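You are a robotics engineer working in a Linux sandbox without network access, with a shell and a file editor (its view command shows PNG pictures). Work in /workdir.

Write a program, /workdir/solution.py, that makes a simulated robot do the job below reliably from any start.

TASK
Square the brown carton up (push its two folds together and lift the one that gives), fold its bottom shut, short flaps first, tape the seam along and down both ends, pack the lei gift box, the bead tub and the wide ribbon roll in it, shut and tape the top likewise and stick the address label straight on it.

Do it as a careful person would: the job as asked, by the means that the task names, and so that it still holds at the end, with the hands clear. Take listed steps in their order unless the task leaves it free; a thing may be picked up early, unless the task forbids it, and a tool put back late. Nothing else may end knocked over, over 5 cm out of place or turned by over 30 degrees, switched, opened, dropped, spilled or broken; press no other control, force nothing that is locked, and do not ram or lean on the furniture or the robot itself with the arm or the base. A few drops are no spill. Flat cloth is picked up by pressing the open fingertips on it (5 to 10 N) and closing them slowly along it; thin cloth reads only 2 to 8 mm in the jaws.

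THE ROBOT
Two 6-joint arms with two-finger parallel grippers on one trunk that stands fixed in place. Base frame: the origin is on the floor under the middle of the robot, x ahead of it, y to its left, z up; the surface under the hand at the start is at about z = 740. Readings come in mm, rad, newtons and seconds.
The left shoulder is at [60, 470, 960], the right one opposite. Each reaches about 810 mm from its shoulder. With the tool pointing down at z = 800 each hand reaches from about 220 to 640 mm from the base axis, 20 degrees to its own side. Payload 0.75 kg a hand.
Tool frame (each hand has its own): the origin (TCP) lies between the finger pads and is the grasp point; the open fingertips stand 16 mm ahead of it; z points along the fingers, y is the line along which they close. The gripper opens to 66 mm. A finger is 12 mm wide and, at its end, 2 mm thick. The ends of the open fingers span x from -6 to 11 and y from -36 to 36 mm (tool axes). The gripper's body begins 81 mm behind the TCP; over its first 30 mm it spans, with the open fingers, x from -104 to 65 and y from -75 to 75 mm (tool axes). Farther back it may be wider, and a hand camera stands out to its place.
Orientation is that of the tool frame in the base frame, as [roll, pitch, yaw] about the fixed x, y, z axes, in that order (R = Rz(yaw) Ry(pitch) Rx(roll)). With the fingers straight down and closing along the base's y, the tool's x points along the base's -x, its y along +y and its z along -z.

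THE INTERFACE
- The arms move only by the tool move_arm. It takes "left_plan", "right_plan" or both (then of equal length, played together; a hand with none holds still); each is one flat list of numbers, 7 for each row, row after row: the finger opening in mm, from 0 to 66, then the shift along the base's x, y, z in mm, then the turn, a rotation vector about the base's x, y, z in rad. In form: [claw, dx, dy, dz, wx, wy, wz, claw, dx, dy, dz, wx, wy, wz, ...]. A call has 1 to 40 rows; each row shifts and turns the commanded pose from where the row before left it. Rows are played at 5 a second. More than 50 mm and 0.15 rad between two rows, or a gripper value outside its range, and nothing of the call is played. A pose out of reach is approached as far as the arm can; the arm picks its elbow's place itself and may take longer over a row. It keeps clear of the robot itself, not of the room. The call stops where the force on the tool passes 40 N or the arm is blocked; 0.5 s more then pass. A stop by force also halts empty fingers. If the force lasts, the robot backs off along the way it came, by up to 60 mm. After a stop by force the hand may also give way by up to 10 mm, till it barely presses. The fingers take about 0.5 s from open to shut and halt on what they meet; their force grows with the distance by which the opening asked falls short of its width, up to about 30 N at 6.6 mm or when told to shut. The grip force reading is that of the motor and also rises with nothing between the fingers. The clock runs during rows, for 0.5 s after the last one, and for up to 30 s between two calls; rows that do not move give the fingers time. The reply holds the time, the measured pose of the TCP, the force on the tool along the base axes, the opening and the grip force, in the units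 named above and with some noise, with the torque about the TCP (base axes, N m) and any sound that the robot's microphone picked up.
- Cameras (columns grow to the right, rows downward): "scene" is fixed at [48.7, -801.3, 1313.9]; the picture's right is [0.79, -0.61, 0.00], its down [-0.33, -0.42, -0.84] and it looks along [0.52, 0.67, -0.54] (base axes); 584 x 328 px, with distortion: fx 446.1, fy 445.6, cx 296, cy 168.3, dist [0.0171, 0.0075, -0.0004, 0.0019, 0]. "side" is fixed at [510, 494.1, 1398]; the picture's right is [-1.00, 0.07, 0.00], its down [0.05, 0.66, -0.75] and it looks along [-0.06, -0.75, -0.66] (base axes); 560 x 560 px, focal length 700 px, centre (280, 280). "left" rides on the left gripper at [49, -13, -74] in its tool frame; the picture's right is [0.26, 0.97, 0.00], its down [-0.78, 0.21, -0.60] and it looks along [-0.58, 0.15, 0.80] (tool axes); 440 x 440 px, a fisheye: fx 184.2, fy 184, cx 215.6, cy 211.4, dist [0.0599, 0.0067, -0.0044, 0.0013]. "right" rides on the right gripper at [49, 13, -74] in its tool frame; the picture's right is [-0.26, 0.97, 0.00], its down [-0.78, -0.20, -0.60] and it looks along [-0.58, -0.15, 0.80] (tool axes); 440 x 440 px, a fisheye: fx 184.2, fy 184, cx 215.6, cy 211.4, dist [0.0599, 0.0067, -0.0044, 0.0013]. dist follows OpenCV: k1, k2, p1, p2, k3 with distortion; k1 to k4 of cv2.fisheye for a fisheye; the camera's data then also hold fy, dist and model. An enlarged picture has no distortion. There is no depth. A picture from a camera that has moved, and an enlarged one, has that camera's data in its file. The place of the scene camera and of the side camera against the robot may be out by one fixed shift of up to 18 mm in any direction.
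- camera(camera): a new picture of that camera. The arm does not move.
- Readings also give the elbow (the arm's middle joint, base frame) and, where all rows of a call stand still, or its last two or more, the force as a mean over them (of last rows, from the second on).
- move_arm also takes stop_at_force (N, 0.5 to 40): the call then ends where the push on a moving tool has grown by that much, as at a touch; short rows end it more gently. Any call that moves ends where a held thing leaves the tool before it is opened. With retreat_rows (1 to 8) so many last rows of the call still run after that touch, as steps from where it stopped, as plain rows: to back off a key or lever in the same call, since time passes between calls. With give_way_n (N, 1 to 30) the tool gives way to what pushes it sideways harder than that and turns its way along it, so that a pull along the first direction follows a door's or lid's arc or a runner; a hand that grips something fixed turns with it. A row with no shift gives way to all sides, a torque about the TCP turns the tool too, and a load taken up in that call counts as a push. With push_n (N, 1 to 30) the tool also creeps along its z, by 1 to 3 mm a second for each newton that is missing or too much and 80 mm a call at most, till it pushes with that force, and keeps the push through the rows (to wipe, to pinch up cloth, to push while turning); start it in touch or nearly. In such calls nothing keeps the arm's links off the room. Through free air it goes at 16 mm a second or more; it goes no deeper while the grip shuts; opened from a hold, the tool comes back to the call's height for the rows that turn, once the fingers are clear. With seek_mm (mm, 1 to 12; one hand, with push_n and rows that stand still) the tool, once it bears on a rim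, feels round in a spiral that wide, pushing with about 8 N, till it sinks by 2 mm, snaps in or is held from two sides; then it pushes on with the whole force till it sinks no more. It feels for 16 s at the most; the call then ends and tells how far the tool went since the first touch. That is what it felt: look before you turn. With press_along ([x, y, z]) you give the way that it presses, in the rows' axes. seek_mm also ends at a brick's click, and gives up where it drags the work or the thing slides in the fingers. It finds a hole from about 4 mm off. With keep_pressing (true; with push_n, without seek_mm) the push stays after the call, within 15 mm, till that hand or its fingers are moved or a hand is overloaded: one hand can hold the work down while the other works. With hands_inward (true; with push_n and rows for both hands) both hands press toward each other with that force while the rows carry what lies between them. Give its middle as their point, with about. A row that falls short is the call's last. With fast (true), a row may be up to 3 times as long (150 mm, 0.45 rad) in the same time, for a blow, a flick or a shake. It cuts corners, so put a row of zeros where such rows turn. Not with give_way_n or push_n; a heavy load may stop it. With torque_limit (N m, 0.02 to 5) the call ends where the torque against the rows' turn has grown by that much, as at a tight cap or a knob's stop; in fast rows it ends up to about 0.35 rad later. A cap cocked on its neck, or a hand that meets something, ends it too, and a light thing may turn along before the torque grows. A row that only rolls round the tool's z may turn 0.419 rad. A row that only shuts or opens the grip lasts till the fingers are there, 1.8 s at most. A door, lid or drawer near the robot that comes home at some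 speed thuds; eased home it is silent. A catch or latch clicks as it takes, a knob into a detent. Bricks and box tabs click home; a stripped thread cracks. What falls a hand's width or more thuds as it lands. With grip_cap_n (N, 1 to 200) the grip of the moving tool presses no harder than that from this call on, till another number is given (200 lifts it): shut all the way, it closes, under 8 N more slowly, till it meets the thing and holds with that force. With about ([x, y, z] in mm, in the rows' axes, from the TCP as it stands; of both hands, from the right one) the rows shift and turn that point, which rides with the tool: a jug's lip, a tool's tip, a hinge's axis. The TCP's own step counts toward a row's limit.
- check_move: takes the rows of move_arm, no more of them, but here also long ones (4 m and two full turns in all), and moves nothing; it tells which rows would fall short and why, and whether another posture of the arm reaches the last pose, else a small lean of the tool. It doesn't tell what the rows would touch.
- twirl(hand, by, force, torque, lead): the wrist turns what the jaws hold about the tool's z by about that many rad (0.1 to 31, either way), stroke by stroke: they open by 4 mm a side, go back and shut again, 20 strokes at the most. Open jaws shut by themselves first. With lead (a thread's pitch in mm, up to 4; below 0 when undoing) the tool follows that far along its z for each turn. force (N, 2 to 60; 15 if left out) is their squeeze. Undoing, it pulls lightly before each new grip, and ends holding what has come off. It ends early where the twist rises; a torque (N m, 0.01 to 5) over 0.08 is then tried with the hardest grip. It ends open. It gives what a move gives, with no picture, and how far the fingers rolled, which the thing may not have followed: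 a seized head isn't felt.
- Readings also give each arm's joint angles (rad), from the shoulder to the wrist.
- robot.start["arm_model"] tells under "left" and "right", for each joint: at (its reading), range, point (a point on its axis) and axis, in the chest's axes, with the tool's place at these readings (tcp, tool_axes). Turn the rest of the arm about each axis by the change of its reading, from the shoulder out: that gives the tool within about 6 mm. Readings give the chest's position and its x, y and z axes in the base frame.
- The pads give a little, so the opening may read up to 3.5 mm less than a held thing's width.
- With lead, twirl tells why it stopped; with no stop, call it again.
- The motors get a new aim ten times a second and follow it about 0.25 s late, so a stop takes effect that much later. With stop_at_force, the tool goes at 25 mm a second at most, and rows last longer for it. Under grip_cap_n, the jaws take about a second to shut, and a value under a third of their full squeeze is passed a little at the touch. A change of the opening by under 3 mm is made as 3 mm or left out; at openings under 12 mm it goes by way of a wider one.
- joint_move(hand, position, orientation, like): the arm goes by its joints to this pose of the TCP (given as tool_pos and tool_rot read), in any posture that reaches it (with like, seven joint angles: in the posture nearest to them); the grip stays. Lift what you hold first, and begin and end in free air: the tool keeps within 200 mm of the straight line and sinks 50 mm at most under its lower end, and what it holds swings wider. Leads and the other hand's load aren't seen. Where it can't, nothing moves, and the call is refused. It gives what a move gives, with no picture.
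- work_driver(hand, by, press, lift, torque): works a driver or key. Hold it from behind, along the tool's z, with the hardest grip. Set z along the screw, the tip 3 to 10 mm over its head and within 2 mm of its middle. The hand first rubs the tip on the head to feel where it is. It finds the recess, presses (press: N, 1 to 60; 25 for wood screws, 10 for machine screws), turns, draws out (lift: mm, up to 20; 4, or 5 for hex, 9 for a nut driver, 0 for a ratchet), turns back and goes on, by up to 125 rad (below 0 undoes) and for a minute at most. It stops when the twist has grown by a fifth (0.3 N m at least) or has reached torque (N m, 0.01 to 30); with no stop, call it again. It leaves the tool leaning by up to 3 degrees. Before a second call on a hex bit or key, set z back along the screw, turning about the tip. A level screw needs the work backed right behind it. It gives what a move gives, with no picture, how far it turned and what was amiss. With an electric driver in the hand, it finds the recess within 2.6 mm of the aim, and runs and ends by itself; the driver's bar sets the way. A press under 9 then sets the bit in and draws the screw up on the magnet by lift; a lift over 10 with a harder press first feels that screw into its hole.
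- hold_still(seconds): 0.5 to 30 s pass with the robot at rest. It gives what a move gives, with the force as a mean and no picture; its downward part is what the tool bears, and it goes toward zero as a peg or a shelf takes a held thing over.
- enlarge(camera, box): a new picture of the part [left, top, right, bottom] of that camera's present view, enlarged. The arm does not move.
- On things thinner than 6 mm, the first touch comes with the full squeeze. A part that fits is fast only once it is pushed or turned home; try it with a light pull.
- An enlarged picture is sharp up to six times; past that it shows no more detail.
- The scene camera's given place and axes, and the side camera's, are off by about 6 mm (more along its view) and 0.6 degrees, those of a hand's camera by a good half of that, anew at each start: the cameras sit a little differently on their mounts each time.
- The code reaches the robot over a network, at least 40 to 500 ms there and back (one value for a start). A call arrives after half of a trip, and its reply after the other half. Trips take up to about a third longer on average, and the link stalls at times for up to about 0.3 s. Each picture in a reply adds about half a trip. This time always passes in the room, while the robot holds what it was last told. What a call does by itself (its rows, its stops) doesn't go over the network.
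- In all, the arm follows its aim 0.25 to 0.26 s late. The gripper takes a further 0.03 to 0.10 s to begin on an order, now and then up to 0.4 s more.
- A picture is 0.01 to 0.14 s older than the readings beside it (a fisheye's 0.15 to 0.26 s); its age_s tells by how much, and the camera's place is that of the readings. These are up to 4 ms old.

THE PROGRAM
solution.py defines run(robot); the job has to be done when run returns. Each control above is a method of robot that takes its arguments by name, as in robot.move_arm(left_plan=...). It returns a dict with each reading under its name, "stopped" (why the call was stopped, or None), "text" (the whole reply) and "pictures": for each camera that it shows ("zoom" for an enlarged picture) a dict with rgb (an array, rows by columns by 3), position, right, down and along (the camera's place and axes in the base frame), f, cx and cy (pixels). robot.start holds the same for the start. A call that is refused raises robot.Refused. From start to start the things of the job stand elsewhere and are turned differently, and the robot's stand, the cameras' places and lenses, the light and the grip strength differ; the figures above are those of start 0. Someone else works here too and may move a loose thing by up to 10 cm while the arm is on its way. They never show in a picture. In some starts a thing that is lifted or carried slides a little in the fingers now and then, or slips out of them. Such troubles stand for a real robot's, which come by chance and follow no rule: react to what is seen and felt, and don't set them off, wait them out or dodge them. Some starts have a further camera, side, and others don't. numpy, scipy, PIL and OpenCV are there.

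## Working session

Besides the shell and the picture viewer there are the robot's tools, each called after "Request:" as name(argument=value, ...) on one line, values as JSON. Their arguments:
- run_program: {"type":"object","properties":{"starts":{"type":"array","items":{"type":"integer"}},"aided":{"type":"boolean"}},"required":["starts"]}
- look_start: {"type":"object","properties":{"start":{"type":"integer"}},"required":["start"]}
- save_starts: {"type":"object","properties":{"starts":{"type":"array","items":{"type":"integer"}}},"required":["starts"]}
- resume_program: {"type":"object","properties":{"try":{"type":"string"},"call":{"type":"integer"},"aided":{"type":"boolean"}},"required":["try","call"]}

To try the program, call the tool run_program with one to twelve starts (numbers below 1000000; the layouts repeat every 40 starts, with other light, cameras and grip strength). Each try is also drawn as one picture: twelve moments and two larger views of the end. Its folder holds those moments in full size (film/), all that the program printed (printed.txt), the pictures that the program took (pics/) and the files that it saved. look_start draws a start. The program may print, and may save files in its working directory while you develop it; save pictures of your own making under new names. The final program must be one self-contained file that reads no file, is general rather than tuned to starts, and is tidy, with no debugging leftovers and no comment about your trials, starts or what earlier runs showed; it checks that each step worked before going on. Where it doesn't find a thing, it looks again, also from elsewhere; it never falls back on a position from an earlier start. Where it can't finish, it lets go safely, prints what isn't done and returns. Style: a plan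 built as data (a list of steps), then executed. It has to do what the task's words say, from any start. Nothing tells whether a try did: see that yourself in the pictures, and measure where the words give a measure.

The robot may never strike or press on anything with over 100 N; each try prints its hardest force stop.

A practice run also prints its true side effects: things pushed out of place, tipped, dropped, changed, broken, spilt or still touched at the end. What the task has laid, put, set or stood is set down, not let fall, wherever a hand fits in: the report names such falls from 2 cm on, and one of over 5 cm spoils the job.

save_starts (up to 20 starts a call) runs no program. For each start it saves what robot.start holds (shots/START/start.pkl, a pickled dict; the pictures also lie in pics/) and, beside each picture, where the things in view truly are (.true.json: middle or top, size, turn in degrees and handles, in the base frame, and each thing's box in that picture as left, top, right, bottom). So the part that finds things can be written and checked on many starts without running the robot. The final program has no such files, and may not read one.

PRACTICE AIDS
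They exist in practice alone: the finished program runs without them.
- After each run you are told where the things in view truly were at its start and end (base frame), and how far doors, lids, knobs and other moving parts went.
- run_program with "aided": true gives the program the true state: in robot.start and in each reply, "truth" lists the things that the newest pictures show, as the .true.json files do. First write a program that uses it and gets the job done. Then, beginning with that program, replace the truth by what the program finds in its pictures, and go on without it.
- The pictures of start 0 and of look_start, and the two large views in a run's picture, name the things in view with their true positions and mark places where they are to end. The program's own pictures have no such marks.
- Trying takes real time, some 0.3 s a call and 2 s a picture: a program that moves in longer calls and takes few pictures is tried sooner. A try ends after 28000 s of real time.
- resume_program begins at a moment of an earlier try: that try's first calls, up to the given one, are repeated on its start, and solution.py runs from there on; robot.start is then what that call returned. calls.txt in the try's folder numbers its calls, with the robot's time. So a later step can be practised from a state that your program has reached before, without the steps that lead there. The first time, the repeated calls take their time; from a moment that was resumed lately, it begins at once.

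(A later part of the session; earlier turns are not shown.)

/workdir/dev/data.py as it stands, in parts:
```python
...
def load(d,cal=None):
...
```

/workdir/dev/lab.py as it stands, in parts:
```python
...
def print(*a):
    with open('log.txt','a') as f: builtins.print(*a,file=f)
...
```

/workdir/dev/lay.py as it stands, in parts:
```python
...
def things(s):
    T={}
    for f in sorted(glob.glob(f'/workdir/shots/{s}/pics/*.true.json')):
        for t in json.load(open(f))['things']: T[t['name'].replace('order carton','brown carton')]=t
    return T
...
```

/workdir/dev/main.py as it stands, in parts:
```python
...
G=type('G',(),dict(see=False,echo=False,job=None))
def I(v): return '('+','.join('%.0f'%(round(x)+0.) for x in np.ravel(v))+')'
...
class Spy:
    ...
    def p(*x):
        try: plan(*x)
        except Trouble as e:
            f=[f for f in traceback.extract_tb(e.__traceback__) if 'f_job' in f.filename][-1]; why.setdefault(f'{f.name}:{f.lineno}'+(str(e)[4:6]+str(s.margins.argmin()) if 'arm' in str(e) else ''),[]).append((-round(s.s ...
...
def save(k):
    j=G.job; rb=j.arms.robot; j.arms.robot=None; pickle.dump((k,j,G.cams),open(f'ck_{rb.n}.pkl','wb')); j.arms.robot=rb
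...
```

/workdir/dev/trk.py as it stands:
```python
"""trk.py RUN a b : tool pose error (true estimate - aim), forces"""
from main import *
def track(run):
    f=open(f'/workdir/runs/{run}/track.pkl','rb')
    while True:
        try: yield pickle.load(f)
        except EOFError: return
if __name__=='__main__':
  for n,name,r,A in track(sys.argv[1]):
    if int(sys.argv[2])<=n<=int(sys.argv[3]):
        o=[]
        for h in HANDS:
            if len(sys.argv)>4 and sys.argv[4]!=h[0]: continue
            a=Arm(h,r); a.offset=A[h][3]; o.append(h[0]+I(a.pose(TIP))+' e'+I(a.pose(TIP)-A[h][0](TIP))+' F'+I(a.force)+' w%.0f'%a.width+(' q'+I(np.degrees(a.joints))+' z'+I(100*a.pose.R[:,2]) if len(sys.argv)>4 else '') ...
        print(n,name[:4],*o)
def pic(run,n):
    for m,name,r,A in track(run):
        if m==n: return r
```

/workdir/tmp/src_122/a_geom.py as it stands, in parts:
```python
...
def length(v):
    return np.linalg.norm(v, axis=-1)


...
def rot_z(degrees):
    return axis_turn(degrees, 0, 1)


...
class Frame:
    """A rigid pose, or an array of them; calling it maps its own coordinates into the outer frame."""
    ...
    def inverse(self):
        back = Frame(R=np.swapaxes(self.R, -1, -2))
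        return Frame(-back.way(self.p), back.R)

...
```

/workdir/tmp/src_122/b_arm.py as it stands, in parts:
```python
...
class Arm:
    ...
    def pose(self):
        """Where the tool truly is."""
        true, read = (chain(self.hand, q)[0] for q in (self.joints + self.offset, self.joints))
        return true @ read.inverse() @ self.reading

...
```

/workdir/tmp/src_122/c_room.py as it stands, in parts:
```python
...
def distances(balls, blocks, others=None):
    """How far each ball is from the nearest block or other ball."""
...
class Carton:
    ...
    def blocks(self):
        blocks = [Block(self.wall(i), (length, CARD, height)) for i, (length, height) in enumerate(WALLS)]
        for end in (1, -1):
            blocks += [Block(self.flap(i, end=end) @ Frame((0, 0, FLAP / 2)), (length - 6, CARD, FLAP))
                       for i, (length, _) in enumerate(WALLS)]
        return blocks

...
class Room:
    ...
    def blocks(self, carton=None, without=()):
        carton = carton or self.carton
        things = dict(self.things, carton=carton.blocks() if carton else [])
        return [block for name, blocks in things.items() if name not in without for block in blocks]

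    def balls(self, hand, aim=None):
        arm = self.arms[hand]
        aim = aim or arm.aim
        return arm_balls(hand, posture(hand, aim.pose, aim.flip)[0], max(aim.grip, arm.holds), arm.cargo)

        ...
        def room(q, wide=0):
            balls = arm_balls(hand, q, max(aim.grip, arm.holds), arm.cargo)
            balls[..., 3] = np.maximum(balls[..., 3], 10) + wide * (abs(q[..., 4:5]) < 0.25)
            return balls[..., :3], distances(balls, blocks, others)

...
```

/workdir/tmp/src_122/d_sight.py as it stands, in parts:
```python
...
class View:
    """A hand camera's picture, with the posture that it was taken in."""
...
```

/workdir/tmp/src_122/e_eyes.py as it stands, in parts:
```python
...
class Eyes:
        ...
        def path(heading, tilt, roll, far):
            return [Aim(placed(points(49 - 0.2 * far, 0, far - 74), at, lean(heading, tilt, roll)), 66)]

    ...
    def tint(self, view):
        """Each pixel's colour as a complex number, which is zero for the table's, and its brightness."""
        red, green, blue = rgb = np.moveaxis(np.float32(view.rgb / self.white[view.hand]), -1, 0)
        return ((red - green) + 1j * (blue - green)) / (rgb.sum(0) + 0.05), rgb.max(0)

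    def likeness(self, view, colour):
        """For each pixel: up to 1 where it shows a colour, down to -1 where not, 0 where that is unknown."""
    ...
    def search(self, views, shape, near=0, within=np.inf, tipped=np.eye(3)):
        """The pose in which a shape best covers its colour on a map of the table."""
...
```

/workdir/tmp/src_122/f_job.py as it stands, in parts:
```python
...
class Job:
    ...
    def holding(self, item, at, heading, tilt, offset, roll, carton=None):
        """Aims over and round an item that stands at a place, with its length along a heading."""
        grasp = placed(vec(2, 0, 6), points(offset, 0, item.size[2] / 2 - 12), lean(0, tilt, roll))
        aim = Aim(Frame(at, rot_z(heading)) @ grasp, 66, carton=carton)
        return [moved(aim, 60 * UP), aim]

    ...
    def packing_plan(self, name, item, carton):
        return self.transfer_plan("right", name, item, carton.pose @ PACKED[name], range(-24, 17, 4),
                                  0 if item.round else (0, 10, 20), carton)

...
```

View /workdir/tmp/m.png

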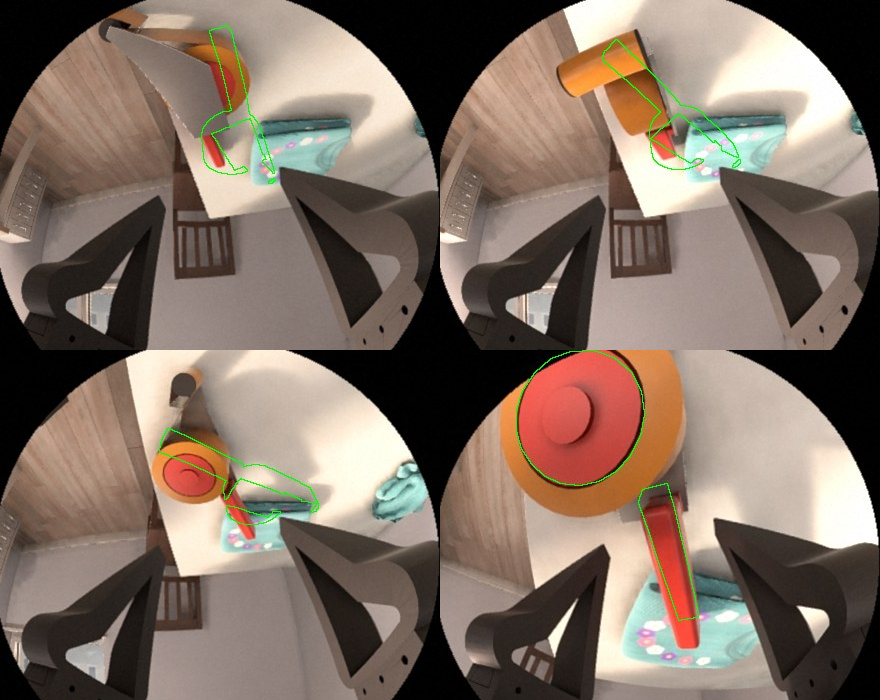

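```bash
cd /workdir && python3 dev/trk.py 122_start19 843 843 r; awk '$1>=385 && $1<=715' runs/122_start16/log.txt | grep -v "held\|near\|roll\|gift\|bead\|ribbon\|width" | cut -c1-330 | sed 's/ B([^)]*)//' | head -70
```

```text
843 move r(382,-777,758) e(3,-2,9) F(-3,4,20) w51 q(-44,35,98,-1,48,14) z(1,-1,-100)
389   appr (379,-163,-47) a88 (90,90,90,90) q0.94 err(2,1,0,0) a(89) T(1,0,?,0)
397   plac (358,-150,-69) a88 (90,90,90,90) q0.97 err(3,1,0,0) a(89) T(?,0,2,0)
397    spot bring (358,-150,-69,0) s0.1 0s
397    spot carry (380,-175,-80) s0.7 2s
406   appr (358,-149,-70) a88 (90,90,90,90) q0.96 err(2,3,0,-1) a(89) T(-1,0,?,0)
409    see err(54,52,106,11) a(89) T(-1,0,?,0)
418   plac (381,-178,-80) a90 (90,90,90,90) q0.97 err(5,-2,0,0) a(89) T(-1,0,?,0)
418    spot bring (381,-178,-80,0) s0.6 0s
418    spot carry (380,-175,-80) s0.6 1s
426   appr (380,-175,-80) a90 (90,90,90,90) q0.96 err(4,1,0,0) a(89) T(-1,0,?,0)
429    see err(-71,-13,-69,1) a(89) T(-1,0,?,0)
438   plac (379,-176,-81) a90 (3,0,1,0) q0.96 err(4,1,0,0) a(89) T(-1,0,1,0)
438 == 9 bend the long flaps out of the way t986 12:43
438    spot bring (380,-170,-44,1) s0.8 2s
443   appr (380,-174,-81) a90 (3,0,1,0) q0.97 err(5,2,0,0) a(89) T(-1,0,1,0)
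451   plac (381,-169,-44) a90 (-3,-1,1,3) q0.96 err(3,1,0,0) a(89) T(1,0,1,0)
451    spot bring (381,-169,-44,0) s0.7 0s
457   appr (382,-167,-42) a90 (-3,-1,1,3) q0.96 err(2,5,0,2) a(89) T(1,0,1,0)
463    see err(3,1,0,0) a(89) T(-21,0,-89,0)
468   plac (381,-171,-44) a90 (-10,0,-50,2) q0.89 err(3,0,0,0) a(89) T(-8,0,-51,0)
468   plac (381,-171,-44) a90 (-11,0,-51,2) q0.89 err(3,0,0,0) a(89) T(-8,0,-51,0)
468   plac (362,-166,-121) a90 (-16,17,-33,-27) q0.80 err(-3,-89,0,-77) a(89) T(-8,0,-51,0)
468   plac (382,-172,-44) a90 (-10,0,-51,2) q0.89 err(4,0,0,0) a(89) T(-8,0,-51,0)
468   plac (357,-190,-21) a90 (-12,-12,-82,17) q0.83 err(-47,-2,0,23) a(89) T(-8,0,-51,0)
468    spot bring (390,-200,-47,1) s1.2 3s
473   appr (383,-172,-43) a90 (-10,0,-51,2) q0.88 err(4,0,0,1) a(89) T(-8,0,-51,0)
481   plac (388,-199,-47) a90 (-9,-2,-52,2) q0.89 err(3,0,0,0) a(89) T(-9,0,-51,0)
481   plac (343,-202,-101) a90 (36,-6,-35,40) q0.78 err(-23,-70,0,-54) a(89) T(-9,0,-51,0)
481   plac (388,-199,-47) a90 (-9,-2,-52,2) q0.89 err(3,0,0,0) a(89) T(-9,0,-51,0)
481   plac (383,-211,8) a90 (-26,11,-90,-11) q0.79 err(-69,12,0,55) a(89) T(-9,0,-51,0)
481    spot bring (388,-199,-47,0) s1.2 0s
481    tight transfer_plan right (90,12,20,0) 1 (47,14,10,1)
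496    see err(3,0,0,0) a(89) T(-9,0,-51,0)
497    tight transfer_plan right (90,12,20,0) 1 (47,14,10,1)
514    see err(3,0,0,0) a(89) T(-9,?,-51,0)
519   plac (388,-200,-47) a90 (-9,-1,-53,2) q0.84 err(3,-1,0,0) a(89) T(-9,0,-51,0)
519   plac (340,-208,-104) a90 (9,13,-26,3) q0.75 err(-27,-80,0,-57) a(89) T(-9,0,-51,0)
519   plac (388,-199,-47) a90 (-10,-2,-52,3) q0.84 err(3,0,0,0) a(89) T(-9,0,-51,0)
519   plac (389,-199,-47) a90 (-10,-1,6,1) q0.89 err(4,0,0,0) a(89) T(-9,0,-51,0)
519    spot bring (389,-199,-47,0) s2.4 0s
519    tight transfer_plan right (60,8,0,0) 1 (62,27,13,0)
519    tight transfer_plan left (0,30,0,0) 1 (139,0,23,6)
535    see err(4,0,0,0) a(89) T(-9,0,-51,0)
536    tight transfer_plan right (60,8,0,0) 1 (62,27,13,0)
553    see err(6,14,0,-1) a(89) T(-9,?,-54,0)
558   plac (389,-214,-47) a90 (-11,-2,52,2) q0.91 err(5,-1,0,-1) a(89) T(-9,0,-54,0)
558   plac (362,-208,-123) a90 (-12,14,-25,54) q0.76 err(-13,-89,0,-77) a(89) T(-9,0,-54,0)
558   plac (389,-215,-46) a90 (-11,-1,52,1) q0.91 err(5,-1,0,0) a(89) T(-9,0,-54,0)
558   plac (388,-205,27) a90 (-30,58,-5,-14) q0.77 err(-86,24,0,73) a(89) T(-9,0,-54,0)
558    spot bring (389,-215,-46,0) s1.8 0s
558    tight transfer_plan right (180,-12,0,0) 1 (48,43,11,-4)
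573    see err(5,-1,0,0) a(89) T(-9,0,-54,0)
574    tight transfer_plan right (180,-12,0,0) 1 (48,43,11,-4)
591    see err(4,20,0,2) a(89) T(-9,?,-49,0)
592 == 13 fold the top's short flaps t1294 12:48
596   plac (388,-234,-48) a90 (-10,-1,49,1) q0.90 err(5,-1,0,0) a(89) T(-9,0,-49,0)
596   plac (351,-241,-102) a90 (-23,-3,-15,34) q0.73 err(-14,-75,0,-54) a(89) T(-9,0,-49,0)
596   plac (387,-233,-48) a90 (-9,-2,50,3) q0.90 err(3,1,0,0) a(89) T(-9,0,-49,0)
596   plac (389,-225,21) a90 (-29,56,88,1) q0.76 err(-79,28,0,69) a(89) T(-9,0,-49,0)
596 {'short_flaps_plan:531le3': (1, (-109, '(388,-234,-48,0)')), 'keep_free:137': (791, (-104, '(370,-280,-53,1)')), 'short_flaps_plan:529le3': (770, (-104, '(440,-200,-44,1)')), 'short_flaps_plan:529le2': (933, (-103, '(400,-190,-56,1)')), 'short_flaps_plan:529le0': (65, (-112, '(440,-280,-38,1)')), 'short_flaps_plan:529le1': (
596 TROUBLE there is no free place on the table ['fold_short_flaps:537', 'ready:329', 'bring:319', 'spot:79', 'best_spot:241'] 
606   plac (388,-234,-48) a90 (-10,-2,49,1) q0.89 err(5,-1,0,0) a(89) T(-9,0,-49,0)
606   plac (362,-229,-122) a90 (-14,14,-20,-23) q0.75 err(-12,-87,0,-74) a(89) T(-9,0,-49,0)
606   plac (387,-234,-48) a90 (-8,-2,51,2) q0.89 err(4,0,0,0) a(89) T(-9,0,-49,0)
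606   plac (390,-225,22) a90 (-35,57,-1,-9) q0.79 err(-79,28,0,70) a(89) T(-9,0,-49,0)
606 {'short_flaps_plan:531le3': (1, (-109, '(388,-234,-48,0)')), 'keep_free:137': (791, (-104, '(370,-280,-53,1)')), 'short_flaps_plan:529le3': (770, (-104, '(440,-200,-44,1)')), 'short_flaps_plan:529le2': (933, (-103, '(400,-190,-56,1)')), 'short_flaps_plan:529le0': (65, (-112, '(440,-280,-38,1)')), 'short_flaps_plan:529le1': (
606 TROUBLE there is no free place on the table ['fold_short_flaps:537', 'ready:329', 'bring:319', 'spot:79', 'best_spot:241'] 
616   plac (389,-234,-48) a90 (-11,-1,42,1) q0.89 err(5,-1,0,0) a(89) T(-9,0,-49,0)
616   plac (358,-244,-94) a90 (-21,-4,-3,22) q0.75 err(-6,-68,0,-46) a(89) T(-9,0,-49,0)
616   plac (387,-233,-47) a90 (-10,-4,42,2) q0.89 err(4,1,0,1) a(89) T(-9,0,-49,0)
```

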